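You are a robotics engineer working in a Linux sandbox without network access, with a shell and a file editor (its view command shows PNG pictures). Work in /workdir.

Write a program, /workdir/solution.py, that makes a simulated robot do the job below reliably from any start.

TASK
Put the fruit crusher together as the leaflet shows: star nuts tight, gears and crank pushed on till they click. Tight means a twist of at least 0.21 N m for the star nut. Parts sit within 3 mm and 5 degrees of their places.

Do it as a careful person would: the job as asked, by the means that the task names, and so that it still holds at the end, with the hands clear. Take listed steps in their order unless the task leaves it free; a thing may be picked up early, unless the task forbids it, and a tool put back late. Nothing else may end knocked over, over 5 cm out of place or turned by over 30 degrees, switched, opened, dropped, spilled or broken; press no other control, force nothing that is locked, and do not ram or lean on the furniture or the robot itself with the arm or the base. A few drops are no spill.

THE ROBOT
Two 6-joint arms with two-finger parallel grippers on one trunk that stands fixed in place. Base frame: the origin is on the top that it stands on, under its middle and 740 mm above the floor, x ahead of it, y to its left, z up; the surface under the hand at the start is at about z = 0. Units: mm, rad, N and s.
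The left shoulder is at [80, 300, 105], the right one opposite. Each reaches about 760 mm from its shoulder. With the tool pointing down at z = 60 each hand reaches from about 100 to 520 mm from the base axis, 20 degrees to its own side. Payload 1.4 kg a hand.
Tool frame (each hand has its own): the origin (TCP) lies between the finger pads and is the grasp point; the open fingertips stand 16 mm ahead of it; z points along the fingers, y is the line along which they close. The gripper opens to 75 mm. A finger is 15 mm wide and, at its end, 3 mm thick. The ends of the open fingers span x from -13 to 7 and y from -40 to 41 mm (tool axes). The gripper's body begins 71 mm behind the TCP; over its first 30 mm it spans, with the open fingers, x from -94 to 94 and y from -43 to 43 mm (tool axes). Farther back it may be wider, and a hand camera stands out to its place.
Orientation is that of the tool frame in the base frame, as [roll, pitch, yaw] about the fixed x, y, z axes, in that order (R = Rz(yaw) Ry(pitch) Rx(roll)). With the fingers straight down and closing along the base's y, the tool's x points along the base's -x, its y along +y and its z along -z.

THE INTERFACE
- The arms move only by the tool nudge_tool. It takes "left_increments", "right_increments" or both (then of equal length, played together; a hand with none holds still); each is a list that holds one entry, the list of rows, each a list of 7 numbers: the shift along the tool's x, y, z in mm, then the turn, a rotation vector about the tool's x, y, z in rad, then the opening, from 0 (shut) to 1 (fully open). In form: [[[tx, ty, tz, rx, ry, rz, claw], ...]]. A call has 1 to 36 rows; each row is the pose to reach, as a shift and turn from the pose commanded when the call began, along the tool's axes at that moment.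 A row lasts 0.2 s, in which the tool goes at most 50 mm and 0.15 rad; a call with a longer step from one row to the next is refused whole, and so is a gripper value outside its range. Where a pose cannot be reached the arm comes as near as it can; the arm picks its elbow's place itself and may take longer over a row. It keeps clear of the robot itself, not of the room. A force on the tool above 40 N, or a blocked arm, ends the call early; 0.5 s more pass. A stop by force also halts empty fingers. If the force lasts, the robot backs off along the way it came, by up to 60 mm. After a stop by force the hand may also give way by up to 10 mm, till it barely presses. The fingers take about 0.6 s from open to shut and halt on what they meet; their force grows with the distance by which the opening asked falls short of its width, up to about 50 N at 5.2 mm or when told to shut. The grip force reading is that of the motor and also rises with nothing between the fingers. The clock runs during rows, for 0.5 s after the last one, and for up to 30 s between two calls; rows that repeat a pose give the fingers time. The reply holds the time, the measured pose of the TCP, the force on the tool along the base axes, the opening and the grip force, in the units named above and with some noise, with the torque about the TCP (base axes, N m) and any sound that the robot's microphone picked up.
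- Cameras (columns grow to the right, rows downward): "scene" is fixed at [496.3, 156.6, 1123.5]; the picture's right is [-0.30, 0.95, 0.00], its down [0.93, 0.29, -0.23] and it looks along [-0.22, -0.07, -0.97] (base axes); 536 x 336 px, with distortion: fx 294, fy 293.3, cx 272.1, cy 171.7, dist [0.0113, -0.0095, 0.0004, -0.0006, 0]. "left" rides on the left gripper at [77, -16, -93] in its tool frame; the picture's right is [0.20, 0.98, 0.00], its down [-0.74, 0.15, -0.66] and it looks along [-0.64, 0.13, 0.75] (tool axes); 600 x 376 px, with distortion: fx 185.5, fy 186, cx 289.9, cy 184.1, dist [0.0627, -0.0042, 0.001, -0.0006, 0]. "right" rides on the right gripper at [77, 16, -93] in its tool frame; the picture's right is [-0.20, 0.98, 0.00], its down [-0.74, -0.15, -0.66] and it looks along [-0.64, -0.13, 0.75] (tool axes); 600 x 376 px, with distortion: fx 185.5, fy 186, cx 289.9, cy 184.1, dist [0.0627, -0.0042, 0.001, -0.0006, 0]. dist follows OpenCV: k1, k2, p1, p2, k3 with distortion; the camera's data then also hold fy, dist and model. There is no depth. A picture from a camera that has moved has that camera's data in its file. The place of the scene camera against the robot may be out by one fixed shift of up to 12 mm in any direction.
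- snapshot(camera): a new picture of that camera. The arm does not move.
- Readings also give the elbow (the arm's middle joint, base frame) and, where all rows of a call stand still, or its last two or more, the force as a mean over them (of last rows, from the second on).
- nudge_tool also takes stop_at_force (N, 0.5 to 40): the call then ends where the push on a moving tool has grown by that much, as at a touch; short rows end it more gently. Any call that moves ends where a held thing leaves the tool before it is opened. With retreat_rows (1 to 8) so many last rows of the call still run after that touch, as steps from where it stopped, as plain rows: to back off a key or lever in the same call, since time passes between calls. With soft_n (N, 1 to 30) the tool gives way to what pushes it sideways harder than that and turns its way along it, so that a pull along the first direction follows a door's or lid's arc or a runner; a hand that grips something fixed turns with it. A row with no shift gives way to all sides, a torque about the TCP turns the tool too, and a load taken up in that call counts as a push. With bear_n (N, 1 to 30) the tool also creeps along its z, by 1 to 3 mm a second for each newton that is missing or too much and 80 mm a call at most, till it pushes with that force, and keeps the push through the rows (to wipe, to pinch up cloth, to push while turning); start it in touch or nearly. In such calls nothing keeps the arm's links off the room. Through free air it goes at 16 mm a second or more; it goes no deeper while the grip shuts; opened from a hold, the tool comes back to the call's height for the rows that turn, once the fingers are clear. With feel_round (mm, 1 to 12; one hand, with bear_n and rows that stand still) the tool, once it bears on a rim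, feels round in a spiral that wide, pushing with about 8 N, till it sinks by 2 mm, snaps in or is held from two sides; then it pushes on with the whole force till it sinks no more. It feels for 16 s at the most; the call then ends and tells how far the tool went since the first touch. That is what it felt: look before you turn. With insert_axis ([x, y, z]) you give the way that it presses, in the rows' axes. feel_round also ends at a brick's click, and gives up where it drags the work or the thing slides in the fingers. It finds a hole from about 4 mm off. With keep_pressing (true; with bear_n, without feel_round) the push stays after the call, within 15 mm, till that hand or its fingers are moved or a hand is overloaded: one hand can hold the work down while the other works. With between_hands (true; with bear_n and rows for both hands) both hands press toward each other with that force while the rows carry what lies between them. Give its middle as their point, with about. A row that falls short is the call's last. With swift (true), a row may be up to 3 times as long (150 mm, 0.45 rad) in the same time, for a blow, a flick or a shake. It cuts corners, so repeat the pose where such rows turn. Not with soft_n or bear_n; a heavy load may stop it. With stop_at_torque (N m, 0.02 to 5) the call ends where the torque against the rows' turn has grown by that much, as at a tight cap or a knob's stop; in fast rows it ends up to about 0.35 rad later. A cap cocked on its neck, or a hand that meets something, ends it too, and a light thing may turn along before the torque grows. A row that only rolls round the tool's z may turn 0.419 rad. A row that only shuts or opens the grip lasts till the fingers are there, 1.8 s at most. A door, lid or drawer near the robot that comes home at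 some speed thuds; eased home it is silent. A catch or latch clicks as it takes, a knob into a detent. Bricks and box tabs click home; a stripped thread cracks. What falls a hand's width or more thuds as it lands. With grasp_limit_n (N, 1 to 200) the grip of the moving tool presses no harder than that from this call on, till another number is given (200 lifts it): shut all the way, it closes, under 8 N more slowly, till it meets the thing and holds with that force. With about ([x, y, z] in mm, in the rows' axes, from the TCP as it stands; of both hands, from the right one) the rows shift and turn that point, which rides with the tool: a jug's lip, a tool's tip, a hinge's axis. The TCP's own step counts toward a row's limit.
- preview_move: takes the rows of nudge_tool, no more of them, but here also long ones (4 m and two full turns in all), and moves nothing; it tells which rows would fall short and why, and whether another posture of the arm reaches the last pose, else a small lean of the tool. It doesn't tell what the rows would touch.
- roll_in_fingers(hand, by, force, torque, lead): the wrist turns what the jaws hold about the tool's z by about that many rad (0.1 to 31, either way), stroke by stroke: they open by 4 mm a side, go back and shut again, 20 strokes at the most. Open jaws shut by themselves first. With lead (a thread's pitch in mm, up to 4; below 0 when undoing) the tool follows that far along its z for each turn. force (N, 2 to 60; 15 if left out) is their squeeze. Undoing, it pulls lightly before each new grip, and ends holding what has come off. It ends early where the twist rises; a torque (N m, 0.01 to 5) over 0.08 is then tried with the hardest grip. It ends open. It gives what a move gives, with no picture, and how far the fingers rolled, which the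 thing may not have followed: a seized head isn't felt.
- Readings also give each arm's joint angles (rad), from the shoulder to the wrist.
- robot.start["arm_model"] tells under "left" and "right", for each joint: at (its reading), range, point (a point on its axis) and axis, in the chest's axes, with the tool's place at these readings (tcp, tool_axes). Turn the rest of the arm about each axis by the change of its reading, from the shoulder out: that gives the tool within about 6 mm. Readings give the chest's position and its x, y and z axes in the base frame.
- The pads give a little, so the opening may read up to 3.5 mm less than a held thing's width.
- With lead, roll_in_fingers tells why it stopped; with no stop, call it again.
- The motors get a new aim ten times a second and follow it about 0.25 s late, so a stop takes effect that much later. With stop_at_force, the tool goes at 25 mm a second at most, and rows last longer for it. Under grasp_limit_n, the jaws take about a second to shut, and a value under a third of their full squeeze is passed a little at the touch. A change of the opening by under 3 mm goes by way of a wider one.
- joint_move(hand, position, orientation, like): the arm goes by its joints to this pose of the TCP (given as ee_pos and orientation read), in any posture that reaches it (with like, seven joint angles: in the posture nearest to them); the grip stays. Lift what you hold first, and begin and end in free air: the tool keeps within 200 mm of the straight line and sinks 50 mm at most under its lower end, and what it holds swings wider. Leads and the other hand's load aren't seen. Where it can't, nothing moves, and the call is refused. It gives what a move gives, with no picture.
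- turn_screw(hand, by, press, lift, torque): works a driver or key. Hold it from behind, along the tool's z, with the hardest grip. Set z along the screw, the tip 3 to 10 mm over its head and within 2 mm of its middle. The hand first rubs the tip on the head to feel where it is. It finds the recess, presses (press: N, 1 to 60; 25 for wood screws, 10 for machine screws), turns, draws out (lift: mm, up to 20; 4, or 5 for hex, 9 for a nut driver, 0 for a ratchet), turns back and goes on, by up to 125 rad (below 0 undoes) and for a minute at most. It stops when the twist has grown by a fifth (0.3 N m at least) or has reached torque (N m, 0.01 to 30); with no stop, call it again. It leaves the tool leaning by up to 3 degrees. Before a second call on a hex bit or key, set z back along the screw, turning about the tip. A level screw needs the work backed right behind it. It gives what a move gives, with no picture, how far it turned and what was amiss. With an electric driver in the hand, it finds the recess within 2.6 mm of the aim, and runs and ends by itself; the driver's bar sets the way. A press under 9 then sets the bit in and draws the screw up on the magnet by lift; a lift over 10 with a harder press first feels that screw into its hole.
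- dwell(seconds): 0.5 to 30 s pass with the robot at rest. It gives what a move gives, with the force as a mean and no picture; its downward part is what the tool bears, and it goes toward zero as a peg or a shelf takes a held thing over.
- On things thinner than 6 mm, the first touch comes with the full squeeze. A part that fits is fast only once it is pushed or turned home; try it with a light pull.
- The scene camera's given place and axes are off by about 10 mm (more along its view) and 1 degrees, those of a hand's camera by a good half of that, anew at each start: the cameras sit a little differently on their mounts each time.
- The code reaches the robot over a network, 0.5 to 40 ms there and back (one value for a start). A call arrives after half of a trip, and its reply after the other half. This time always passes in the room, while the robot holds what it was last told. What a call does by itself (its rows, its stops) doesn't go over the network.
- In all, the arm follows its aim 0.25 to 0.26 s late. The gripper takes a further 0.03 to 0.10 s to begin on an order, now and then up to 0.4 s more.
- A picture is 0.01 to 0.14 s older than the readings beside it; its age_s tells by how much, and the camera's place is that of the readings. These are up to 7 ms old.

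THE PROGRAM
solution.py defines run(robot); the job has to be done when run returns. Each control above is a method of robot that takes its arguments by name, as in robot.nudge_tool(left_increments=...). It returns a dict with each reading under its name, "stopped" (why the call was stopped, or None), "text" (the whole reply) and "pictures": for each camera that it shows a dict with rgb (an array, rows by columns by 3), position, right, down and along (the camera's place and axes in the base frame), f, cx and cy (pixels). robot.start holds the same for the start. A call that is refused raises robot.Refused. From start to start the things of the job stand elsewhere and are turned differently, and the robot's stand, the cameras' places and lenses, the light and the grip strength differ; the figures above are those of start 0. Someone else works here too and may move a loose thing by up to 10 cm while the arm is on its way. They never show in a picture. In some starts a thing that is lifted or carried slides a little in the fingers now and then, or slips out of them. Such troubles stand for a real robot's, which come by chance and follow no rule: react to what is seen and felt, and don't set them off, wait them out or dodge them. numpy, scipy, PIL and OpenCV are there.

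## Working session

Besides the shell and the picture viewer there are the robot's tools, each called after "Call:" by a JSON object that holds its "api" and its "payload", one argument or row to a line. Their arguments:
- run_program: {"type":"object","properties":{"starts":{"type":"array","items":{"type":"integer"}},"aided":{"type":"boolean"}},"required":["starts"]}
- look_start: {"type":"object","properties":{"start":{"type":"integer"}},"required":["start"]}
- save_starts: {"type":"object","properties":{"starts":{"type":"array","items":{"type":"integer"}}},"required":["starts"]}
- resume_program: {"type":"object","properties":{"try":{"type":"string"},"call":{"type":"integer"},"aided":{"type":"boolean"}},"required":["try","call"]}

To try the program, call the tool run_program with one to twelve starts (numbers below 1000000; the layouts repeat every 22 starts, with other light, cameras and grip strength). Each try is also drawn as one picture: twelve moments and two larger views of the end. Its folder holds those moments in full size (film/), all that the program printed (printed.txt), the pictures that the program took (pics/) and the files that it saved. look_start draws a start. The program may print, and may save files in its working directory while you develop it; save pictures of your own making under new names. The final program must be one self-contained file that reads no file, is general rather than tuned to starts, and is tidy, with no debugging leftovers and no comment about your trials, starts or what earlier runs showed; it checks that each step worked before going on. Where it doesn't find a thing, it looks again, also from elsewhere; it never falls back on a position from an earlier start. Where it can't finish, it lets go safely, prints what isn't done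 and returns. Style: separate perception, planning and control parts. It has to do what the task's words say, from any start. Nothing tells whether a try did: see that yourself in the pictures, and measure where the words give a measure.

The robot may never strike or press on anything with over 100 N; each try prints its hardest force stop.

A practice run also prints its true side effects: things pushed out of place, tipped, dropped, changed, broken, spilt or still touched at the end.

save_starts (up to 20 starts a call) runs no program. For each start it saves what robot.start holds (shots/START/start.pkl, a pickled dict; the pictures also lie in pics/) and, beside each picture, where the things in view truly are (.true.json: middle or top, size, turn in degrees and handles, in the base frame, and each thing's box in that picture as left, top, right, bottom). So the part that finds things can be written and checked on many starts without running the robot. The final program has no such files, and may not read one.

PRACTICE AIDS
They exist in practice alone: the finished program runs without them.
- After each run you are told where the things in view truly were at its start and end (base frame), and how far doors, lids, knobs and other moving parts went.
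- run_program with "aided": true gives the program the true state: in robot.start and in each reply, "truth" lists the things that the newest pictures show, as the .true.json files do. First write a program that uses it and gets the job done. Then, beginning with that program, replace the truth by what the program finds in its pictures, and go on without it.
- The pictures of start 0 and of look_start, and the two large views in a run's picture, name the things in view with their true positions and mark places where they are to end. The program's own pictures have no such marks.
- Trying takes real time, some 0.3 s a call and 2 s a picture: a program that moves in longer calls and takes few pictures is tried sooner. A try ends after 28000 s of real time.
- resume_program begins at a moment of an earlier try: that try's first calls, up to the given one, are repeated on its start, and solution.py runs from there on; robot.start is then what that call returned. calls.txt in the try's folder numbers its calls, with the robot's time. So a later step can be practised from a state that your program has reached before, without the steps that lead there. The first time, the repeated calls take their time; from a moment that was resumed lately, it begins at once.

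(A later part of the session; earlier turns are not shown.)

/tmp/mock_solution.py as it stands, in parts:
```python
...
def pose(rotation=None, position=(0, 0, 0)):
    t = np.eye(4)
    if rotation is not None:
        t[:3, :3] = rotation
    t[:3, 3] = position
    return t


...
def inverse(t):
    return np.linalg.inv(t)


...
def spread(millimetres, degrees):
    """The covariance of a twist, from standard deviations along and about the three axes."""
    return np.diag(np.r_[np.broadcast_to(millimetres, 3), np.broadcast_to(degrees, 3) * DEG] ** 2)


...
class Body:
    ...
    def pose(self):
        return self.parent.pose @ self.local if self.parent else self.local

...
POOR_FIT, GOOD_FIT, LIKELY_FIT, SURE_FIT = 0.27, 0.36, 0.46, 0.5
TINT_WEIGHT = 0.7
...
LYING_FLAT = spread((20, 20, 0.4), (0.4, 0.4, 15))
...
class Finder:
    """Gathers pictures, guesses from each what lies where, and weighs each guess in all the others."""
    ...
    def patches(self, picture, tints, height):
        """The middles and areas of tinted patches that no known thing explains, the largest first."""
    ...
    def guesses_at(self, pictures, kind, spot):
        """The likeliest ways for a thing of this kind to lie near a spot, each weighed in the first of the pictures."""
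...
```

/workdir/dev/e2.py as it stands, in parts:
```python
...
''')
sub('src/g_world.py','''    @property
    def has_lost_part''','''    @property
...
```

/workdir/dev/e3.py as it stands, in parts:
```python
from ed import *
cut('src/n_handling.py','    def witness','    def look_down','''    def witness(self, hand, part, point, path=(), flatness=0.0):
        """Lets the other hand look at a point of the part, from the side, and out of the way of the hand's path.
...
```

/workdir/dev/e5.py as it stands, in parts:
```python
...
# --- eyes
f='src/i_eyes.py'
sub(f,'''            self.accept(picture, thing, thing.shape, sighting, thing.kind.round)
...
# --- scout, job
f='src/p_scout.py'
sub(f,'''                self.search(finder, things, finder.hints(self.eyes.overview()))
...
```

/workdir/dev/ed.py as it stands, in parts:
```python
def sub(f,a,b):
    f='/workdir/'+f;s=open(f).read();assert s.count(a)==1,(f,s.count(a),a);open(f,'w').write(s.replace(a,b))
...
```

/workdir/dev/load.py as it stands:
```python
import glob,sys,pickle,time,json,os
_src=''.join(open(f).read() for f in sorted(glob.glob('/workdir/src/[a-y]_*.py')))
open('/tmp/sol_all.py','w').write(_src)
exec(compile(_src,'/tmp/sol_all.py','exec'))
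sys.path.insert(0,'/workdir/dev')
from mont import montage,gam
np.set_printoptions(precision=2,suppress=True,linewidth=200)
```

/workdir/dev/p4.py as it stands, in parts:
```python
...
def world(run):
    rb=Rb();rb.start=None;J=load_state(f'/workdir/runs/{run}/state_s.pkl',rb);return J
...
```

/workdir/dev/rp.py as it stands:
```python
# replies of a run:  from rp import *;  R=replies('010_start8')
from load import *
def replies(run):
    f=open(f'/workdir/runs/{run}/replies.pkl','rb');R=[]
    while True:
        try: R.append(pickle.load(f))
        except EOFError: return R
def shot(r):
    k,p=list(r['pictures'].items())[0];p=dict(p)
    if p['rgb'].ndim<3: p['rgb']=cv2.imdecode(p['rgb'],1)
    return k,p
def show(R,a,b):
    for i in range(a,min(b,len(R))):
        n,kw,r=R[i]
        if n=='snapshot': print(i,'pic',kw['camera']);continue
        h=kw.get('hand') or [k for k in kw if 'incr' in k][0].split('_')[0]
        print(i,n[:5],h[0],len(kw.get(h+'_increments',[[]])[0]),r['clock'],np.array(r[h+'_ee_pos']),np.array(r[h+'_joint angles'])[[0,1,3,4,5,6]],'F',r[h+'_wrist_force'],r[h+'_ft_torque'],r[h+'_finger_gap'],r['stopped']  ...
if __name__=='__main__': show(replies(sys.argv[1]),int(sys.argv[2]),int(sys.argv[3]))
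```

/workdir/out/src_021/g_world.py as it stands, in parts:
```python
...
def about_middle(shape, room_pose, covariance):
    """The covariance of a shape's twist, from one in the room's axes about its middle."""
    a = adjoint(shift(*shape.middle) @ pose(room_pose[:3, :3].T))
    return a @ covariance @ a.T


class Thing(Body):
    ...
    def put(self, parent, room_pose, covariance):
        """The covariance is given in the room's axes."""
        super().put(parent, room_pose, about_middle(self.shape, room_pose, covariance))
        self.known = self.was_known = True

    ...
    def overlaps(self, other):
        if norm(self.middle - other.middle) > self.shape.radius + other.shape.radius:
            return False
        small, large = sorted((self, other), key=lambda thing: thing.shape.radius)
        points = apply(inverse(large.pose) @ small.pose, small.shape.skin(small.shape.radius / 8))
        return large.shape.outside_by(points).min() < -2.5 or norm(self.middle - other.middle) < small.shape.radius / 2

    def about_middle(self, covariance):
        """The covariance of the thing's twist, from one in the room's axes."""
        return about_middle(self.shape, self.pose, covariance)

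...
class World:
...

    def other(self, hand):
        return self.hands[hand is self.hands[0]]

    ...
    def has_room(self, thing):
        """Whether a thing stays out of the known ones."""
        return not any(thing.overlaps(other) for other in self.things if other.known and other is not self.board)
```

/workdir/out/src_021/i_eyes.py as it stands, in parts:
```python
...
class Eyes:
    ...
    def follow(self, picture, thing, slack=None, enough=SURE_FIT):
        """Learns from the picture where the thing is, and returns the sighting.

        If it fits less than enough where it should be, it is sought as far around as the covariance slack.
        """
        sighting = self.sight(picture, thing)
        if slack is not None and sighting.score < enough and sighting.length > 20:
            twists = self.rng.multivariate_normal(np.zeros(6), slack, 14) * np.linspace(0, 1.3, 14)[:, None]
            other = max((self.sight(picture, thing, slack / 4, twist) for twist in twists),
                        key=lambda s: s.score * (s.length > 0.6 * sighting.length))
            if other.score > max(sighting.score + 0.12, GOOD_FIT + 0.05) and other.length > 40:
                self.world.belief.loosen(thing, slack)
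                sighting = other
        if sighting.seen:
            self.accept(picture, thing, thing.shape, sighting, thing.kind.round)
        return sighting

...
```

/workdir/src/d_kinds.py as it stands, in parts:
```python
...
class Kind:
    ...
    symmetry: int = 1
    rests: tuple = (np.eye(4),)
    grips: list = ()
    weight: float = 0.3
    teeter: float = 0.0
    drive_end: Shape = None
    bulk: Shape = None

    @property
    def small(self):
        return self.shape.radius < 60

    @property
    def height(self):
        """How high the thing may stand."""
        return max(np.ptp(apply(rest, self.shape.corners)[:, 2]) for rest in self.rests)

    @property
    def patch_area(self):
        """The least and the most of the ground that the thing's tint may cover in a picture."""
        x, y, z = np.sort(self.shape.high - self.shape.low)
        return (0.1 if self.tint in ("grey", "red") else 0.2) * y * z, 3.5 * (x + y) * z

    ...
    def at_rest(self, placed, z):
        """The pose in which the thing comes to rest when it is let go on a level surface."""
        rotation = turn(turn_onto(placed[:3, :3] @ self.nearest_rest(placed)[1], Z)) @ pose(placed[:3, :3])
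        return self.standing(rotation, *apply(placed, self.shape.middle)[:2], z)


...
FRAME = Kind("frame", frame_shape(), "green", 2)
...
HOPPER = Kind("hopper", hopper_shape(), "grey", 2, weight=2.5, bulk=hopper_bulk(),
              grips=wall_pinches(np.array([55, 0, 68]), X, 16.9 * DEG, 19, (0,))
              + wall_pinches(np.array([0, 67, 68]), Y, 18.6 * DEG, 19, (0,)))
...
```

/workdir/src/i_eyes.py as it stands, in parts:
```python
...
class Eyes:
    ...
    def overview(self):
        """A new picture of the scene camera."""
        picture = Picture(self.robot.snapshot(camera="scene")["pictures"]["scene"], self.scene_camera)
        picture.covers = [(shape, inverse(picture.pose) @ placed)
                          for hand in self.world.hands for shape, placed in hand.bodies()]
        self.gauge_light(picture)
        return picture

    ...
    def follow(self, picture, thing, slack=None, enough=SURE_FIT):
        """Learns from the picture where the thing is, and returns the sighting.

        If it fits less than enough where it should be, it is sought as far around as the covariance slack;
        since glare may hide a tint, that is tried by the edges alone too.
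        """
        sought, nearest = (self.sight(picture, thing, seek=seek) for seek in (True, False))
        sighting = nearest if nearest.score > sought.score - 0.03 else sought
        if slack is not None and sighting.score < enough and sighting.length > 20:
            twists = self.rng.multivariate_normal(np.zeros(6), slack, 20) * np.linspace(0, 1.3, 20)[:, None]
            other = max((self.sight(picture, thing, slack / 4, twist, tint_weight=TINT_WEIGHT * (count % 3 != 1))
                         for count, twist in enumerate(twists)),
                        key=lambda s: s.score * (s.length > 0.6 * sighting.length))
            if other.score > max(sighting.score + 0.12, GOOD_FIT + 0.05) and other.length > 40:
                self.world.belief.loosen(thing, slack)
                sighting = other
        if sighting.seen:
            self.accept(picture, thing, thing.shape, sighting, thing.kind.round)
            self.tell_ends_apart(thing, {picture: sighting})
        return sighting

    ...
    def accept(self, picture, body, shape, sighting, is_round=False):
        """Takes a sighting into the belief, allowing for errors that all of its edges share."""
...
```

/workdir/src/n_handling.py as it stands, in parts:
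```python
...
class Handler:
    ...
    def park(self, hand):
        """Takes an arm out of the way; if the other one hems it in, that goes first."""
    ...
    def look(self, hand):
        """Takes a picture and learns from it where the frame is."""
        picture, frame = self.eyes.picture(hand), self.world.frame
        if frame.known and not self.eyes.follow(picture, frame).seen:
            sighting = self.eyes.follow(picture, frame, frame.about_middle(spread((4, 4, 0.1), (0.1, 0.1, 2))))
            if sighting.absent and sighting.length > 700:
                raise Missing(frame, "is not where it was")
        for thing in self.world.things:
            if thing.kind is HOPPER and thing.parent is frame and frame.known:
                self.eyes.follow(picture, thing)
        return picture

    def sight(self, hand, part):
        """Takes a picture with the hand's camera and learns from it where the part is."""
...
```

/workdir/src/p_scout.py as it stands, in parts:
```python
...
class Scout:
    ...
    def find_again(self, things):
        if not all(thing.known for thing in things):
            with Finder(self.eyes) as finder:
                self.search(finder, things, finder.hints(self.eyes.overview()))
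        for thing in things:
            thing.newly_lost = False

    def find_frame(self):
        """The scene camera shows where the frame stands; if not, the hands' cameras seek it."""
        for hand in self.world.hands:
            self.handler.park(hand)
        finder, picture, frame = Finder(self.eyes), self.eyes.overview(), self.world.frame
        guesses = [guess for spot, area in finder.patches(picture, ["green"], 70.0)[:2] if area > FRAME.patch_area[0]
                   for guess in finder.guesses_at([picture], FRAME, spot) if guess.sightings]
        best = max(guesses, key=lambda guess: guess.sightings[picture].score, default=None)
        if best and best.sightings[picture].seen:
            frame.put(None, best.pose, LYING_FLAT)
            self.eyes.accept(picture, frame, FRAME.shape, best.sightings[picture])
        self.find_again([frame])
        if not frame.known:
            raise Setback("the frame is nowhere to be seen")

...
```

```bash
cd /workdir/src; cat l_plans.py | sed -n 1,260p
```

```text
# ======================================================================
# Planning II: which hand takes a part, how, and where it is put down on the way
# ======================================================================

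BACK_OFF, LIFT, HOVER = 35.0, 30.0, 5.0
PICK_PLAYS, DROP_PLAYS = (8.0, 4.0), (3.5, 2.0)
HOP_COST, DISH_SLIDE = 3.0, 1.0
FIRST_TURN, STROKE_PLAY = 35 * DEG, 4.0
NUDGE_DEPTH, NUDGE_START, NUDGE_RISE = 7.0, 9.0, 80.0


class Station:
    """Equivalent poses in which a part is taken or left, and what each grip of each hand costs there.

    The costs start as cheap guesses; the full check is made only for those that a plan relies on.
    """

    def __init__(self, spaces, grips, poses, extra=0.0, way_out=LIFT * Z, plays=DROP_PLAYS):
        self.spaces, self.grips, self.poses, self.way_out, self.choices = spaces, grips, poses, way_out, plays
        self.tools = poses[:, None] @ np.array([grip.tool for grip in grips])
        self.costs = np.array([self.guess(space) for space in spaces]) + np.reshape(extra, (-1, 1))
        self.plays = {}

    def guess(self, space):
        hand = space.hand
        costs = np.maximum(awkwardness(hand, hand.motors_for(self.tools)),
                           awkwardness(hand, hand.motors_for(moved(self.tools, self.way_out))))
        tools = self.tools[np.isfinite(costs)]
        lowest = space.height(apply(tools, np.vstack([HAND_HULL, hand.camera_shape.corners[8::2]]))).min(-1)
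        costs[np.isfinite(costs)] += np.where(lowest > -3, 0.5 * (1 + tools[:, 2, 2]), np.inf)
        return costs

    def carried(self, variant, grip):
        """Tool poses that are passed with the part in the hand."""
        return np.array([moved(self.tools[variant, grip], self.way_out * k) for k in (0.3, 0.6, 1)])

    def check(self, arm, variant, grip):
        space, tool, width = self.spaces[arm], self.tools[variant, grip], self.grips[grip].width
        hand, leeway = space.hand, self.grips[grip].leeway + space.leeway
        backing = hand.motors_for(np.array([moved(tool @ shift(z=-back), up * Z)
                                            for back, up in ((0, 0), (12, 0), (BACK_OFF, 0), (BACK_OFF, 25))]))
        carrying = hand.motors_for(self.carried(variant, grip))
        best = np.inf, 0.0
        if hand.room(np.vstack([backing[:3], carrying])).min() > 0.03 and hand.room(backing[3]) > -0.1:
            for extra, play in enumerate(self.choices):
                if extra < best[0]:
                    beside, above = map(np.min, space.clearance(backing, min(width + 2 * play, FULL_GAP), fine=True))
                    if above + leeway > 1.0:
                        best = min(best, (extra + crowding(beside + leeway) + 1.5 * max(1 - above / 6, 0) ** 2, play))
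        if best[0] < np.inf:
            best = best[0] + crowding(space.clearance(carrying, width, fine=True)[0].min() + leeway) / 2, best[1]
        self.costs[arm, variant, grip] += best[0]
        self.plays[arm, variant, grip] = best[1]


class StudStation(Station):
    """A nut has to be turned onto its stud before it is let go."""

    def carried(self, variant, grip):
        turning = self.poses[variant] @ rot_z(FIRST_TURN * np.array([0.5, 1])) @ self.grips[grip].tool
        return np.vstack([super().carried(variant, grip), moved(turning, 0.6 * self.way_out), moved(turning, self.way_out)])


def crowding(clearance):
    return 4 * max(1 - clearance / 8, 0) ** 2 if clearance > 0.3 else np.inf


def wrist_levers(hand, tools, points, direction):
    """With what lever a force along the direction at each point bends the wrist of a hand at each tool pose."""
    links = hand.links_at(np.nan_to_num(hand.motors_for(tools)))
    return np.linalg.norm([(np.cross(points - link[..., :3, 3], direction) * link[..., :3, axis]).sum(-1)
                           for link, axis in zip(links[3:], (1, 0, 2))], axis=0)


@dataclass
class Hop:
    """One carry: the hand takes the part at source with the grip and leaves it at target."""
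    hand: Hand
    grip: Grip
    source: np.ndarray
    target: np.ndarray
    way_out: np.ndarray
    pick_play: float
    drop_play: float
    final: bool
    cost: float


def cheapest_chain(first, rests, last, most_hops):
    """The cheapest carries from first to last by way of rests, as (cost, [(from, to, arm, grip)])."""
    grip_costs = np.array([grip.cost for grip in first.grips]) + HOP_COST
    takes, leaves = [first] + [take for _, take in rests], [leave for leave, _ in rests] + [last]
    taking = np.array([(s.costs.min(1) + grip_costs).ravel() for s in takes])
    leaving = np.array([s.costs.min(1).ravel() for s in leaves])
    reached, history, best = np.r_[0, np.full(len(rests), np.inf)], [], (np.inf, [])
    for _ in range(most_hops):
        holding = reached[:, None] + taking
        arriving = holding.min(0) + leaving
        history.append((holding.argmin(0), arriving.argmin(1)))
        if arriving[-1].min() < best[0]:
            chain, to = [], len(rests)
            for sources, holds in reversed(history):
                chain.insert(0, (takes[sources[holds[to]]], leaves[to], *divmod(holds[to], len(first.grips))))
                to = sources[holds[to]] - 1
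            best = arriving[-1].min(), chain
        reached = np.r_[np.inf, arriving[:-1].min(1)]
    return best


def checked_chain(first, rests, last, most_hops):
    """The first carry of the cheapest chain that stands the full check, or None."""
    for _ in range(1500):
        cost, chain = cheapest_chain(first, rests, last, most_hops)
        if not chain:
            return None
        uses = [(station, arm, station.costs[arm, :, grip].argmin(), grip)
                for source, target, arm, grip in chain for station in (source, target)]
        doubtful = [use for use in uses if use[1:] not in use[0].plays]
        if not doubtful:
            (source, arm, start, grip), (target, _, end, _) = uses[:2]
            return Hop(source.spaces[arm].hand, first.grips[grip], source.poses[start], target.poses[end], source.way_out,
                       source.plays[arm, start, grip], target.plays[arm, end, grip], target is last, cost)
        doubtful[0][0].check(*doubtful[0][1:])
    return None


class Planner:
    """A grip is the less liked the more often it has been tried on a part."""

    def __init__(self, world):
        self.world, self.tried = world, []

    def spaces(self, part, leeway=0.0):
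        return [Space(self.world, hand, ignore=[part], other_arm=False, leeway=leeway) for hand in self.world.hands]

    def seat_station(self, spaces, grips, seat):
        kind, frame = seat.kind, self.world.frame.pose
        outward = frame[:3, :3] @ seat.outward
        poses, extra = frame @ seat.local @ kind.symmetries, 0.0
        if kind is DISH:
            leans = np.array([6, 8, 11])
            poses = np.array([turned(p, -lean * DEG * p[:3, 1], apply(p, (kind.shape.low[0] + 3, 0, 0)))
                              for p in poses @ shift(x=DISH_SLIDE) for lean in leans])
            extra = np.tile(leans / 5, 2)
        elif kind in (WHITE_ROLLER, BLACK_ROLLER):
            drops = np.array([0, 5, 9])
            poses, extra = np.vstack([moved(poses, drop * Z) for drop in drops]), np.repeat(drops / 4, len(poses))
        elif kind in (NUT, CRANK):
            poses = poses[0] @ rot_z(np.arange(24) * PI / 12)
            extra = (1 + poses[:, 2, 0]) * (kind is CRANK)
        station = (StudStation if kind is NUT else Station)(spaces, grips, poses, extra, outward * (seat.travel + HOVER))
        station.costs[..., [not grip.mounts for grip in grips]] = np.inf
        if seat.clicks:
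            station.costs += [wrist_levers(space.hand, station.tools, poses[0, :3, 3], outward) / 30 for space in spaces]
        return station

    def free_spots(self, space, part):
        """Places on the board with room around them: near the part, and near some within easy reach."""
        board, reach = self.world.board, part.shape.radius
        half = board.shape.high[:2] - max(0.8 * reach, 35)
        spots = apply(board.pose, grid(np.linspace(-half[0], half[0], 14), np.linspace(-half[1], half[1], 38), 15))
        room = space.distances(spots, 150.0) - reach
        wishes = [part.middle[:2], (430, 0), (400, 220), (400, -220), (260, 380), (260, -380)]
        picks = {np.argmin(np.linalg.norm(spots[:, :2] - wish, axis=1) + 6 * np.maximum(55 - room, 0)) for wish in wishes}
        return [spots[k, :2] for k in sorted(picks) if room[k] > 12]

    def rest_stations(self, spaces, grips, part, rests):
        """Pairs of stations, for leaving the part on the board in one of the rests and for taking it up again."""
        kind, pairs = part.kind, []
        for spot, rest in itertools.product(self.free_spots(spaces[0], part), rests):
            leans, costs = kind.leans(rest)
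            extra = np.repeat(costs, kind.symmetry) + norm(spot - part.middle[:2]) / 600
            for yaw in np.arange(0, 2 * PI / (kind.symmetry if rest[2, 2] > 0.9 else 1) - 0.01, PI / 6):
                poses = np.array([kind.standing(rot_z(yaw) @ lean, *spot, BOARD_TOP) for lean in leans])
                pairs.append((Station(spaces, grips, (poses[:, None] @ kind.symmetries).reshape(-1, 4, 4), extra),
                              Station(spaces, grips, poses[0] @ kind.symmetries, 0.2, plays=PICK_PLAYS)))
        return pairs

    def pick_station(self, spaces, part, way_out):
        """The fingers may come to a small part at a slant to its sides, since it rights itself between them."""
        kind, lying = part.kind, part.pose @ part.kind.symmetries
        slants = [(placed, side, share * kind.teeter) for placed in lying for side in placed[:3, :2].T
                  for share in (0.5, -0.5, 1, -1) if kind.teeter and abs(side[2]) < 0.5]
        poses = [turned(placed, angle * unit(np.cross(Z, side)), part.middle) for placed, side, angle in slants]
        station = Station(spaces, kind.grips, np.array([*lying, *poses]), 0.0, way_out, PICK_PLAYS)
        for variant, (_, side, angle) in enumerate(slants, len(lying)):
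            closes_on_side = np.abs(station.tools[variant, :, :3, 1] @ side) > 0.9
            station.costs[:, variant] += np.where(closes_on_side, 10 * abs(angle), np.inf)
        for hop in (hop for tried, hop in self.tried if tried is part):
            station.costs[self.world.hands.index(hop.hand), :, kind.grips.index(hop.grip)] += 1.5
        return station

    def holding_station(self, spaces, part):
        """In a hand, the grip that the part is held with is the only one to begin with."""
        hand, kind = self.world.holder(part), part.kind
        actual = Grip(inverse(part.local), hand.grip.width, 1.0, hand.grip.mounts, leeway=1.5)
        station, use = Station(spaces, kind.grips + [actual], part.pose[None]), (self.world.hands.index(hand), 0, len(kind.grips))
        station.costs[:] = np.inf
        station.costs[use] = station.plays[use] = 0.0
        return station

    def first_hop(self, spaces, part, seat):
        """A part is put down on the way only if that is much the easier, and as it lies only if that is needed too."""
        way_out = self.world.frame.pose[:3, :3] @ seat.outward * (seat.travel + HOVER) if part.parent else LIFT * Z
        first = self.holding_station(spaces, part) if self.world.holder(part) else self.pick_station(spaces, part, way_out)
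        last, kind, rests = self.seat_station(spaces, first.grips, seat), part.kind, []
        hop, lying = checked_chain(first, [], last, 1), kind.nearest_rest(part.pose)[0]
        for rest, fair_cost in ((0, 3 * HOP_COST), (1 if lying == 3 else lying, 5 * HOP_COST)):
            if (not hop or hop.cost > fair_cost) and (rest or not rests):
                rests += self.rest_stations(spaces, first.grips, part, kind.rests[rest:rest + 1])
                hop = checked_chain(first, rests, last, 5) or hop
        return hop

    def next_hop(self, part, seat):
        """The first carry on the part's way to its seat; if there is no other way, the hand may graze things."""
        for leeway in (0.0, 2.0):
            hop = self.first_hop(self.spaces(part, leeway), part, seat)
            if hop:
                return hop
        raise Setback(f"no way to take the {part.kind.name} to its seat")

    def way_to_put_down(self, part):
        """A carry that leaves a held part on the board."""
        spaces = self.spaces(part)
        first = self.holding_station(spaces, part)
        for leave, _ in self.rest_stations(spaces, first.grips, part, part.kind.rests):
            hop = checked_chain(first, [], leave, 1)
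            if hop:
                return hop
        raise Setback(f"no place to put the {part.kind.name} down")


@dataclass
class Stroke:
    """A hand's turn of a nut: from this pose of the tool in the seat's axes, clockwise by the angle."""
    hand: Hand
    tool: np.ndarray
    angle: float
    worth: float


def first_turn(world, hand, end, travel):
    """The longest turn with which the hand can bring the nut that it holds to this pose on the top of its stud."""
    angles, space = np.arange(FIRST_TURN, 110 * DEG, 5 * DEG), Space(world, hand, other_arm=False)
    tools, fits = end @ rot_z(angles) @ inverse(hand.held.local), np.ones(len(angles), bool)
    for out in (travel - 2, travel + 20):
        motors = hand.motors_for(moved(tools, out * Z))
        fits &= hand.room(motors) > 0.06
        if fits.any():
            fits[fits] = space.clearance(motors[fits], hand.gap, fine=True)[0] > 3.5
    return angles[max(np.argmin(np.r_[fits, False]) - 1, 0)]


def best_stroke(world, seat):
    """The longest turn that a hand can give the nut all the way down its stud."""
    yaws, strokes = -np.arange(72) * 5 * DEG, []
    for hand, depth, lean in itertools.product(world.hands, (9, 12), range(0, 36, 5)):
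        space, fits = Space(world, hand, ignore=[seat.part], other_arm=False), np.ones(len(yaws), bool)
        tools = rot_z(yaws) @ shift(z=NUT_TOP - depth / 2) @ rot_y(PI - lean * DEG) @ shift(1, 0, depth / 2 - 16)
        for out in (0, seat.travel):
```

```bash
cd /workdir/dev; cat al.py | head -40; cat harness.py | head -90; ls ../runs/023_start26 ../runs/023_start26/pics | head -30; ls ../runs/023_start26/pics | grep scene; grep -n "frame is not\|frame is nowhere" ../runs/023_start26/log.txt | head -3 | cut -c1-250
```

```text
# loads a sweep:  J,F,truth = album('019_start3')
from rp import *
exec(open('/workdir/dev/harness.py').read())
Thing.votes=0.0;Thing.newly_lost=False
class Rb:
    robot=None
def album(run):
    R=replies(run);shots=[r[2] for r in R[1:] if r[0]=='snapshot'];rb=Rb();rb.start=R[0][2]
    J,F=load_state(f'/workdir/runs/{run}/state_a.pkl',rb);truth=[]
    for p in F.album: p.image=Picture(shot(shots[p.number-1])[1],None).image
    for T in [p.truth for p in F.album[::-1]]+[rb.start['truth']]:
        for t in T:
            if t['name'] in KN and not any(u['name']==t['name'] and (t['name'] not in('bearing','star nut') or np.allclose(u['centre'],t['centre'],atol=5)) for u in truth): truth.append(t)
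    relate(J,truth)
    return J,F,truth
def relate(J,truth):
    rb=J.robot
    Fc=[t['centre'] for t in rb.start['truth'] if t['name']=='crusher frame'][0];fr=J.world.frame.pose
    if fr[0,0]<0: fr=fr@rot_z(PI)
    M=fr@inverse(shift(Fc[0],Fc[1],12))
    for t in truth: t['pose']=M@pose_from_truth(t);t['mid']=apply(M,t['centre']);t['kind']=KN[t['name']]
def verdict(g,truth):
    t=min(truth,key=lambda t:norm(t['mid']-g.middle)+30*(t['kind'] is not g.kind));d=g.middle-t['mid']
    if t['kind'] is not g.kind or norm(d)>9: return False,f"FALSE near {t['name']} {norm(d):.0f}",t
    a=g.kind.angle_between(g.pose,t['pose'])/DEG;flat=t['tilt']<3 or g.kind is CRANK and t['tilt']<20 or g.kind.round
    da=a if flat else abs(math.acos(np.clip(g.pose[2,2],-1,1))/DEG-t['tilt'])
    return (da<20 or g.kind is NUT and t['tilt']<3 and g.pose[2,2]>.97),f"d {d.round(1)} a {da:.0f} tilt {t['tilt']:.0f}",t
def say(g): return ' '.join(f"{p.number}:{s.edges*100:.0f}/{s.tint*100:.0f}"+(f"s{s.share*10:.0f}" if s.share<.9 else '') for p,s in g.sightings.items())


# ---------------------------------------------------------------- development harness
import pickle, time, traceback, os
np.set_printoptions(precision=1, suppress=True, linewidth=200)
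LOGF = None
def log(*a):
    global LOGF
    if LOGF is None: LOGF = open('log.txt', 'w')
    print(f'{CLOCK[0]:6.1f}', *a, file=LOGF, flush=True)
LIMIT = [2600, 4500]; T0 = time.time(); CLOCK = [0.0]; COUNT = {'calls': 0, 'pics': 0}; TRUTH = [None]
class Spy:
    def __init__(s, robot): s.robot = robot; s.start = robot.start; s.Refused = robot.Refused; s.f = open('replies.pkl', 'wb'); pickle.dump(('start', {}, robot.start), s.f); s.last = robot.start
    def __getattr__(s, name):
        def call(**kw):
            if CLOCK[0] > LIMIT[0] or time.time() - T0 > LIMIT[1]: raise SystemError('time cap')
            r = getattr(s.robot, name)(**kw); COUNT['calls'] += 1
            if name == 'snapshot': COUNT['pics'] += 1; TRUTH[0] = r.get('truth'); SEEN.append(TRUTH[0] or [])
            else: s.last = r
            CLOCK[0] = r.get('clock', CLOCK[0])
            keep = dict(r)
            if 'pictures' in r: keep['pictures'] = {k: dict(p, rgb=cv2.imencode('.png', p['rgb'], [cv2.IMWRITE_PNG_COMPRESSION, 1])[1]) for k, p in r['pictures'].items()}
            pickle.dump((name, kw, keep), s.f); s.f.flush()
            odd = [l for l in r['text'].split('\n') if not l.startswith(('clock', 'left', 'right', 'chest', 'taken'))]
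            if odd or r['stopped']: log(f"   #{COUNT['calls']} {name}:", r['stopped'], *odd)
            return r
        return call
def tw(a, b): return to_twist(inverse(a) @ b) * [1, 1, 1, 1 / DEG, 1 / DEG, 1 / DEG]
def overlay(picture, shape, placed, covers, name, text):
    c = Contour(picture, shape, placed, covers, 1200)
    mid = c.pixels.mean(0) if len(c.pixels) else picture.size / 2
    half = int(np.clip(1.25 * np.abs(c.pixels - mid).max() if len(c.pixels) else 200, 30, 200)); sc = 160 / half
    M = np.array([[sc, 0, 160 - sc * mid[0]], [0, sc, 160 - sc * mid[1]]])
    im = cv2.warpAffine(((picture.image / 255).clip(0, 1) ** .65 * 255).astype(np.uint8)[:, :, ::-1].copy(), M, (320, 320), flags=cv2.INTER_CUBIC)
    for p in c.pixels @ M[:, :2].T + M[:, 2]: cv2.circle(im, (int(p[0] + .5), int(p[1] + .5)), 0, (255, 255, 0), -1)
    cv2.putText(im, text, (3, 14), 0, .45, (0, 255, 255), 1); os.makedirs('ov', exist_ok=True); cv2.imwrite(f'ov/{name}.jpg', im)
_follow = Eyes.follow; _sight = Eyes.sight; SIGHTS = []
def sight(self, *a, **k): SIGHTS.append(_sight(self, *a, **k)); return SIGHTS[-1]
def follow(self, picture, thing, *a, **k):
    m = shift(*thing.shape.middle); e = thing.pose @ m; cam = picture.pose; SIGHTS.clear(); s = _follow(self, picture, thing, *a, **k)
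    if s.length > 0:
        n = thing.kind.name.split()[-1]; d = cam @ s.placed @ m; who = [h.name[0] for h in self.world.hands if h.camera is picture.camera]
        log(f"   p{COUNT['pics']}{''.join(who)} {n} e{s.edges:.2f} t{s.tint:.2f} sh{s.share:.2f} len{s.length:.0f} d", d[:3, 3] - e[:3, 3], rotation_vector(d @ inverse(e)) / DEG, '' if s is SIGHTS[0] else f'near+{s.score - SIGHTS[0].score:.2f}' if s is SIGHTS[1] else f'WIDE from {SIGHTS[0].score:.2f}', '' if s.seen else 'UNSEEN')
        if thing.kind is not FRAME or s.score < .5 or COUNT['pics'] < 12: overlay(picture, thing.shape, s.placed, self.covers(picture, thing), f"{COUNT['pics']:03d}_{n}", f"p{COUNT['pics']} {n} {s.edges:.2f} {s.tint:.2f}")
    return s
Eyes.sight = sight; Eyes.follow = follow
KN = {'pulp dish': DISH, 'bearing': BEARING, 'long-shafted roller': WHITE_ROLLER, 'short-shafted roller': BLACK_ROLLER, 'hopper': HOPPER, 'star nut': NUT, 'white gear': WHITE_GEAR, 'black gear': BLACK_GEAR, 'crank': CRANK}
def pose_from_truth(t):
    n = t['name']; k = KN[n]; c = t['centre']; yaw = t['yaw'] * DEG; tilt = t['tilt']; R = rot_z(yaw)
    if 'roller' in n: R = R @ rot_x(-PI / 2)
    elif n in ('pulp dish', 'hopper'): R = R @ rot_z(-PI / 2)
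    elif n == 'crank': R = R @ (rot_y(14 * DEG) if tilt < 45 else rot_x(PI / 2))
    elif n == 'bearing' and tilt > 45: R = R @ (rot_y(PI / 2) if t['foot_top_z'][1] - t['foot_top_z'][0] < 21 else rot_x(PI / 2))
    elif n == 'star nut': R = R @ rot_x(tilt * DEG) @ rot_z(.19)
    elif 'gear' in n: R = rot_y(tilt * DEG * (1 if c[0] > 330 else -1)) @ R
    return moved(R, np.array(c) - apply(R, k.shape.middle))
def truth_near(thing):
    c = [t for t in TRUTH[0] or [] if KN.get(t['name']) is thing.kind]
    if not c: return None
    t = min(c, key=lambda t: norm(t['centre'] - thing.middle)); f = [x['centre'] for x in TRUTH[0] if x['name'] == 'crusher frame']
    return (np.array(t['centre']) - (f[0] if f else 0) + ([0, 0, 58] if f else 0), t['yaw'], t['tilt'])
def put_truth(p, t):
    T = pose_from_truth(t); flat = t['tilt'] in (0, 90, 180)
    p.put(None, T, spread((1.5, 1.5, .3 if flat else 1.5), (.3, .3, 3) if flat else 4))
def truth_start(J, truth):
    W = J.world; tr = {t['name']: t for t in truth}; F = tr['crusher frame']['centre']
    W.board.put(None, shift(*tr['crusher board']['centre'][:2], 12), spread((2, 2, .01), (.01, .01, .2))); W.frame.put(None, shift(F[0], F[1], 12), spread((.3, .3, .05), (.03, .03, .1)))
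    for t in truth:
        if t['name'] in KN: put_truth([p for p in J.parts if p.kind is KN[t['name']] and not p.known][0], t)
    for p in J.parts:
        if not p.known: p.put(None, shift(500, -600 + 60 * J.parts.index(p), 0), spread(1, 1))
    J.scout.has_surveyed = True
def short_trace():
    import sys; t, e, tb = sys.exc_info(); return ' > '.join(f'{f.name}:{f.lineno}' for f in traceback.extract_tb(tb)[1:]) + f' {t.__name__} {e}'
def guarded(main):
    def run(robot):
        t0 = time.process_time()
        try: main(Spy(robot))
        except Exception: print(short_trace()); log(traceback.format_exc())
        print(f"clock {CLOCK[0]:.0f} cpu {time.process_time() - t0:.0f}", COUNT)
    return run
# ---- checkpoints for resume_program
def _statics():
    S = {}
    for n, v in list(globals().items()):
        if isinstance(v, (type, Kind, Shape)): S[n] = v
        if isinstance(v, Kind):
            S[n + '.shape'] = v.shape
            for i, g in enumerate(v.grips): S[f'{n}.g{i}'] = g
    return S
../runs/023_start26:
calls.txt
film
film.png
log.txt
ov
pics
printed.txt
replies.pkl
solution.py
state_0.pkl
state_1.pkl
state_2.pkl
state_3.pkl
state_4.pkl
state_5.pkl
state_6.pkl
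state_7.pkl
state_8.pkl
state_8n.pkl
state_9n.pkl
state_s.pkl

../runs/023_start26/pics:
000_left.json
000_left.png
000_right.json
000_right.png
000_scene.json
000_scene.png
000_scene.json
000_scene.png
006_scene.json
006_scene.png
007_scene.json
007_scene.png
008_scene.json
008_scene.png
1007_scene.json
1007_scene.png
1008_scene.json
1008_scene.png
1061_scene.json
1061_scene.png
1062_scene.json
1062_scene.png
1115_scene.json
1115_scene.png
1116_scene.json
1116_scene.png
1170_scene.json
1170_scene.png
1171_scene.json
1171_scene.png
1224_scene.json
1224_scene.png
1225_scene.json
1225_scene.png
783_scene.json
783_scene.png
784_scene.json
784_scene.png
837_scene.json
837_scene.png
838_scene.json
838_scene.png
890_scene.json
890_scene.png
891_scene.json
891_scene.png
953_scene.json
953_scene.png
954_scene.json
954_scene.png
807:1373.7 !! SETBACK the frame is not where it was advance:3245 > advance:3067 > run:2690 > carry:2552 > watch:2499 > sight:2467 > look:2455 Missing the frame is not where it was
877:1530.0 !! SETBACK the frame is nowhere to be seen advance:3245 > advance:3057 > find_frame:2990 Setback the frame is nowhere to be seen
944:1675.3 !! SETBACK the frame is nowhere to be seen advance:3245 > advance:3057 > find_frame:2990 Setback the frame is nowhere to be seen
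```

```bash
cd /workdir/dev; sed -n 90,140p harness.py | cut -c1-260; sed -n 790,812p ../runs/023_start26/log.txt | cut -c1-200; cat rp.py | head -30
```

```text
    return S
def save_state(name, robot, obj):
    ids = {id(v): n for n, v in _statics().items()}; ids[id(robot)] = 'robot'
    class P(pickle.Pickler):
        def persistent_id(s, o): return ids.get(id(o))
    with open(f'state_{name}.pkl', 'wb') as f: P(f).dump(obj)
    log('STATE', name, 'call', COUNT['calls'])
def load_state(path, robot):
    S = _statics(); S['robot'] = robot
    class U(pickle.Unpickler):
        def persistent_load(s, n): return S[n]
    obj = U(open(path, 'rb')).load()
    if hasattr(type(robot.robot), 'sync'): robot.robot.sync(obj[0] if isinstance(obj, tuple) else obj)
    return obj
def traced(cls, names, say):
    for n in names:
        def make(f, n):
            def g(self, *a, **k):
                r = f(self, *a, **k); log(f' {n}', *[x for x in a if isinstance(x, (int, float))], *say(self)); return r
            return g
        if n in vars(cls): setattr(cls, n, make(vars(cls)[n], n))
def fit_say(F):
    r = F.handler.robot.last; n = F.hand.name
    return (inverse(F.frame.pose) @ F.part.pose)[:3, 3] - F.seat.local[:3, 3], rotation_vector(inverse(F.frame.pose) @ F.part.pose @ inverse(F.goal)) / DEG, 'F', np.array(r[n + '_wrist_force']), 'gap', F.hand.gap, truth_near(F.part)
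for c in [v for v in list(globals().values()) if isinstance(v, type) and issubclass(v, Fitting)]: traced(c, 'align poise push wiggle bring_home'.split(), fit_say)
traced(Tightening, 'strokes wrench'.split(), lambda T: (f'out {T.out:.1f} twist {T.twist:.2f} gap {T.hand.gap} rise {T.rise:.1f} angle {T.stroke.angle / DEG:.0f} F', T.arm.force, (inverse(T.tool()) @ T.hand.tool.pose)[:3, 3]))
traced(Centring, 'measure nudge'.split(), lambda C: ('at', C.dish.local[:3, 3], rotation_vector(inverse(C.seat.nearest(C.dish.local)) @ C.dish.local) / DEG, truth_near(C.dish), frame_truth()))
_nudge = best_nudge
def best_nudge(W, d, way, t):
    h, T = _nudge(W, d, way, t); log('NUDGE', h.name, d.pose[:3, :3] @ way, 'z', (d.pose @ T)[:3, 2], 'x', (d.pose @ T)[:3, 0], f'cpu{time.process_time():.0f}'); return h, T
_choose = Job.choose; _recover = Job.recover; _take = Handler.take; _settle = Arm.settle; _advance = Job.advance
def choose(J, seat):
    hop, part = _choose(J, seat); T = hop.target @ hop.grip.tool
    log('==', seat.name, hop.hand.name, 'held' if hop.hand.held else 'lies', part.middle, 'grip', hop.grip.tool[:3, 2], hop.grip.tool[:3, 3], 'final' if hop.final else 'rest', T[:3, 3], T[:3, 2], round(hop.cost, 1), f'cpu{time.process_time():.0f}'); return hop
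def recover(J, e): log('!! SETBACK', e, short_trace()); _recover(J, e)
def take(H, hop, part): _take(H, hop, part); log(' took gap', hop.hand.gap, 'inhand', tw(inverse(hop.grip.tool), part.local), truth_near(part))
def settle(A, *a, **k):
    n = COUNT['calls']; m = _settle(A, *a, **k); log(f'   settle {m:.1f} in', COUNT['calls'] - n); return m
def advance(J, seat):
    had = seat.part; _advance(J, seat); i = J.seats.index(seat)
    if seat.done: log('DONE', i, seat.name, tw(seat.nearest(seat.part.local), seat.part.local), truth_near(seat.part), frame_truth()); save_state(i, J.robot, J)
    elif seat.part and not had and seat.kind is NUT: save_state(f'{i}n', J.robot, J)
def frame_truth(): return [(t['centre'][:2], t['yaw']) for t in TRUTH[0] or [] if t['name'] == 'crusher frame']
SEEN = []
def all_truth(robot):
    out = []
    for T in SEEN[::-1] + [robot.start.get('truth') or []]:
        for t in T:
            if not any(u['name'] == t['name'] and (t['name'] not in ('bearing', 'star nut') or np.allclose(u['centre'], t['centre'], atol=5)) for u in out): out.append(t)
    return out
def survey_log(S):
1358.5    #716 nudge_tool: None stops so far: 1, the hardest at 40 N
1358.5    p146l frame e0.48 t0.45 sh0.07 len282 d [-0.   0.1 -0.1] [-0.   0.   0.1] near+0.00 
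1358.5    p146l gear e0.59 t0.41 sh0.96 len377 d [-0.3 -0.2  0.2] [ 0.2  0.1 -2. ] near+0.00 
1360.0    #718 nudge_tool: None stops so far: 1, the hardest at 40 N
1361.0    #719 nudge_tool: None stops so far: 1, the hardest at 40 N
1361.9    #720 nudge_tool: None stops so far: 1, the hardest at 40 N
1362.8    #721 nudge_tool: None stops so far: 1, the hardest at 40 N
1362.8    settle 1.2 in 3
1363.9    #722 nudge_tool: None stops so far: 1, the hardest at 40 N
1365.5    #723 nudge_tool: None stops so far: 1, the hardest at 40 N
1365.5    p147l frame e0.48 t0.46 sh0.06 len369 d [ 0.2  0.6 -0.3] [ 0.  -0.  -0.3] near+-0.00 
1365.5    p147l gear e0.68 t-0.17 sh0.78 len329 d [-0.2 -0.3 -0.3] [ 0.7  1.4 -0. ] near+0.01 
1365.5  took gap 19.7 inhand [ 0.3 -0.8 -0.8 -1.7 -0.1 -0. ] (array([193., 161.,  37.]), -47.0, 0)
1365.5 == white gear left held [467.8 127.6  49.2] grip [-0.   0.3 -1. ] [-0.3 -4.1 27. ] final [307.2  34.6  97.4] [ 0.2 -1.  -0.1] 6.8 cpu223
1373.7    #725 nudge_tool: None stops so far: 1, the hardest at 40 N
1373.7    p148l frame e0.13 t0.09 sh0.23 len871 d [-1.5 -0.1  0.4] [ 0.  -0.3 -0.8] near+-0.01 UNSEEN
1373.7    p148l frame e0.13 t0.09 sh0.23 len871 d [-1.5 -0.1  0.4] [ 0.  -0.3 -0.8] near+-0.01 UNSEEN
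1373.7 !! SETBACK the frame is not where it was advance:3245 > advance:3067 > run:2690 > carry:2552 > watch:2499 > sight:2467 > look:2455 Missing the frame is not where it was
1373.7 FORGET frame [283.5 -59.2  70.9] recover
1376.0    #727 nudge_tool: None stops so far: 1, the hardest at 40 N
1377.6    #728 nudge_tool: None stops so far: 1, the hardest at 40 N
1383.2    #729 nudge_tool: None stops so far: 1, the hardest at 40 N
1388.8    #732 nudge_tool: None stops so far: 1, the hardest at 40 N
# replies of a run:  from rp import *;  R=replies('010_start8')
from load import *
def replies(run):
    f=open(f'/workdir/runs/{run}/replies.pkl','rb');R=[]
    while True:
        try: R.append(pickle.load(f))
        except EOFError: return R
def shot(r):
    k,p=list(r['pictures'].items())[0];p=dict(p)
    if p['rgb'].ndim<3: p['rgb']=cv2.imdecode(p['rgb'],1)
    return k,p
def show(R,a,b):
    for i in range(a,min(b,len(R))):
        n,kw,r=R[i]
        if n=='snapshot': print(i,'pic',kw['camera']);continue
        h=kw.get('hand') or [k for k in kw if 'incr' in k][0].split('_')[0]
        print(i,n[:5],h[0],len(kw.get(h+'_increments',[[]])[0]),r['clock'],np.array(r[h+'_ee_pos']),np.array(r[h+'_joint angles'])[[0,1,3,4,5,6]],'F',r[h+'_wrist_force'],r[h+'_ft_torque'],r[h+'_finger_gap'],r['stopped'] or '')
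if __name__=='__main__': show(replies(sys.argv[1]),int(sys.argv[2]),int(sys.argv[3]))
```

View /workdir/runs/023_start26/pics/783_scene.png

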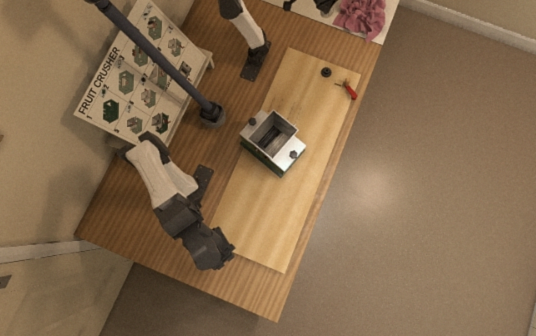

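```bash
cd /workdir/dev; export OMP_NUM_THREADS=1 OPENBLAS_NUM_THREADS=1; cat ed.py; cat p9.py | head -20; python - <<'E'
from ed import *
sub('src/i_eyes.py','''        If it fits less than enough where it should be, it is sought as far around as the covariance slack;
        since glare may hide a tint, that is tried by the edges alone too.
        """''','''        If it fits less than enough where it should be, it is sought as far around as the covariance slack.
        """''')
sub('src/i_eyes.py','''            twists = self.rng.multivariate_normal(np.zeros(6), slack, 20) * np.linspace(0, 1.3, 20)[:, None]
            other = max((self.sight(picture, thing, slack / 4, twist, tint_weight=TINT_WEIGHT * (count % 3 != 1))
                         for count, twist in enumerate(twists)),
                        key=lambda s: s.score * (s.length > 0.6 * sighting.length))
''','''            other = self.best_around(picture, thing, slack, 0.6 * sighting.length)
''')
sub('src/i_eyes.py','''    def follow(self, picture''','''    def best_around(self, picture, thing, slack, least_length, tries=20):
        """The best fit as far around as the covariance slack; since glare may hide a tint, some tries go by edges alone."""
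        twists = self.rng.multivariate_normal(np.zeros(6), slack, tries) * np.linspace(0, 1.3, tries)[:, None]
        return max((self.sight(picture, thing, slack / 4, twist, tint_weight=TINT_WEIGHT * (count % 3 != 1))
                    for count, twist in enumerate(twists)), key=lambda s: s.score * (s.length > least_length))

    def follow(self, picture''')
sub('src/g_world.py','''    def other(self, hand):''','''    @property
    def mounted_hopper(self):
        return next((thing for thing in self.things if thing.kind is HOPPER and thing.parent is self.frame), None)

    def other(self, hand):''')
sub('src/n_handling.py','''        for thing in self.world.things:
            if thing.kind is HOPPER and thing.parent is frame and frame.known:
                self.eyes.follow(picture, thing)
''','''        if frame.known and self.world.mounted_hopper:
            self.eyes.follow(picture, self.world.mounted_hopper)
''')
sub('src/p_scout.py','''    def find_frame(self):
        """The scene camera shows where the frame stands; if not, the hands' cameras seek it."""
        for hand in self.world.hands:
            self.handler.park(hand)
        finder, picture, frame = Finder(self.eyes), self.eyes.overview(), self.world.frame
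        guesses = [guess for spot, area in finder.patches(picture, ["green"], 70.0)[:2] if area > FRAME.patch_area[0]
                   for guess in finder.guesses_at([picture], FRAME, spot) if guess.sightings]
        best = max(guesses, key=lambda guess: guess.sightings[picture].score, default=None)
        if best and best.sightings[picture].seen:
            frame.put(None, best.pose, LYING_FLAT)
            self.eyes.accept(picture, frame, FRAME.shape, best.sightings[picture])
        self.find_again([frame])
''','''    def spot_frame(self, picture):
        """Finds the frame by its green tint."""
        finder, frame = Finder(self.eyes), self.world.frame
        guesses = [guess for spot, area in finder.patches(picture, ["green"], 70.0)[:2] if area > FRAME.patch_area[0]
                   for guess in finder.guesses_at([picture], FRAME, spot) if guess.sightings]
        best = max(guesses, key=lambda guess: guess.sightings[picture].score, default=None)
        if best and best.sightings[picture].seen:
            frame.put(None, best.pose, LYING_FLAT)
            self.eyes.accept(picture, frame, FRAME.shape, best.sightings[picture])

    def trace_frame(self, picture):
        """Seeks the frame round the place where it stood; once the hopper is on, that shows it best."""
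        frame = self.world.frame
        mark = self.world.mounted_hopper or frame
        sighting = self.eyes.best_around(picture, mark, mark.about_middle(spread((25, 25, 0.1), (0.1, 0.1, 8))), 60, 60)
        if sighting.score > GOOD_FIT:
            placed = picture.pose @ sighting.placed @ inverse(mark.pose) @ frame.pose
            frame.put(None, FRAME.at_rest(placed, frame.pose[2, 3]), spread((6, 6, 0.4), (0.4, 0.4, 3)))
            self.eyes.accept(picture, mark, mark.shape, sighting)

    def find_frame(self):
        """The scene camera shows where the frame stands; if not, the hands' cameras seek it."""
        for hand in self.world.hands:
            self.handler.park(hand)
        picture, frame = self.eyes.overview(), self.world.frame
        if frame.was_known:
            self.trace_frame(picture)
        if not frame.known:
            self.spot_frame(picture)
        self.find_again([frame])
''')
sub('src/g_world.py','''        return not any(thing.overlaps(other) for other in self.things if other.known and other is not self.board)''','''        others = [other for other in self.things if other.known and other is not self.board]
        return not any(thing.overlaps(other) for other in others if self.frame.known or other.parent is not self.frame)''')
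E
grep -n "_FIT *=" ../src/*.py; grep -n "def at_rest" -A10 ../src/d_kinds.py; cat load.py
```

```text
def sub(f,a,b):
    f='/workdir/'+f;s=open(f).read();assert s.count(a)==1,(f,s.count(a),a);open(f,'w').write(s.replace(a,b))
def cut(f,a,b,new):
    f='/workdir/'+f;s=open(f).read();assert s.count(a)==1,(f,s.count(a),a);i=s.index(a);j=s.index(b,i) if b else len(s);open(f,'w').write(s[:i]+new+s[j:])
# plans from a real state: p9.py run state seat
from al import *
run,st,k=sys.argv[1].split(':')
rb=Rb();rb.start=None
J=load_state(f'/workdir/runs/{run}/state_{st}.pkl',rb);W=J.world;seat=J.seats[int(k)]
for p in J.parts:
    if p.kind is seat.kind and p not in [s.part for s in J.seats]:
        for lee in (0,2):
            t=time.time();hop=J.planner.first_hop(J.planner.spaces(p,lee),p,seat)
            if hop:
                T=hop.source@hop.grip.tool;S=Space(W,hop.hand,ignore=[p],other_arm=False);m=hop.hand.motors_for(T)
                print(run,p.middle,p.pose[:3,2],'lee',lee,hop.hand.name,'w',hop.grip.width,'at',T[:3,3],'z',T[:3,2],'x',T[:3,0],'cost',round(hop.cost,1),'play',hop.pick_play,'clear',np.ravel(S.clearance(m[None],hop.grip.width+2*hop.pick_play,fine=True)),'room',hop.hand.room(m).round(2),'to',hop.target[:3,3],round(time.time()-t));break
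            else: print(run,p.middle,'none at',lee,round(time.time()-t))
../src/h_pictures.py:5:POOR_FIT, GOOD_FIT, LIKELY_FIT, SURE_FIT = 0.27, 0.36, 0.46, 0.5
121:    def at_rest(self, placed, z):
122-        """The pose in which the thing comes to rest when it is let go on a level surface."""
123-        rotation = turn(turn_onto(placed[:3, :3] @ self.nearest_rest(placed)[1], Z)) @ pose(placed[:3, :3])
124-        return self.standing(rotation, *apply(placed, self.shape.middle)[:2], z)
125-
126-
127-def steps(first, last):
128-    return np.arange(first, last + 1, 7.5)
129-
130-
131-def bearing_kind():
import glob,sys,pickle,time,json,os
_src=''.join(open(f).read() for f in sorted(glob.glob('/workdir/src/[a-y]_*.py')))
open('/tmp/sol_all.py','w').write(_src)
exec(compile(_src,'/tmp/sol_all.py','exec'))
sys.path.insert(0,'/workdir/dev')
from mont import montage,gam
np.set_printoptions(precision=2,suppress=True,linewidth=200)
```

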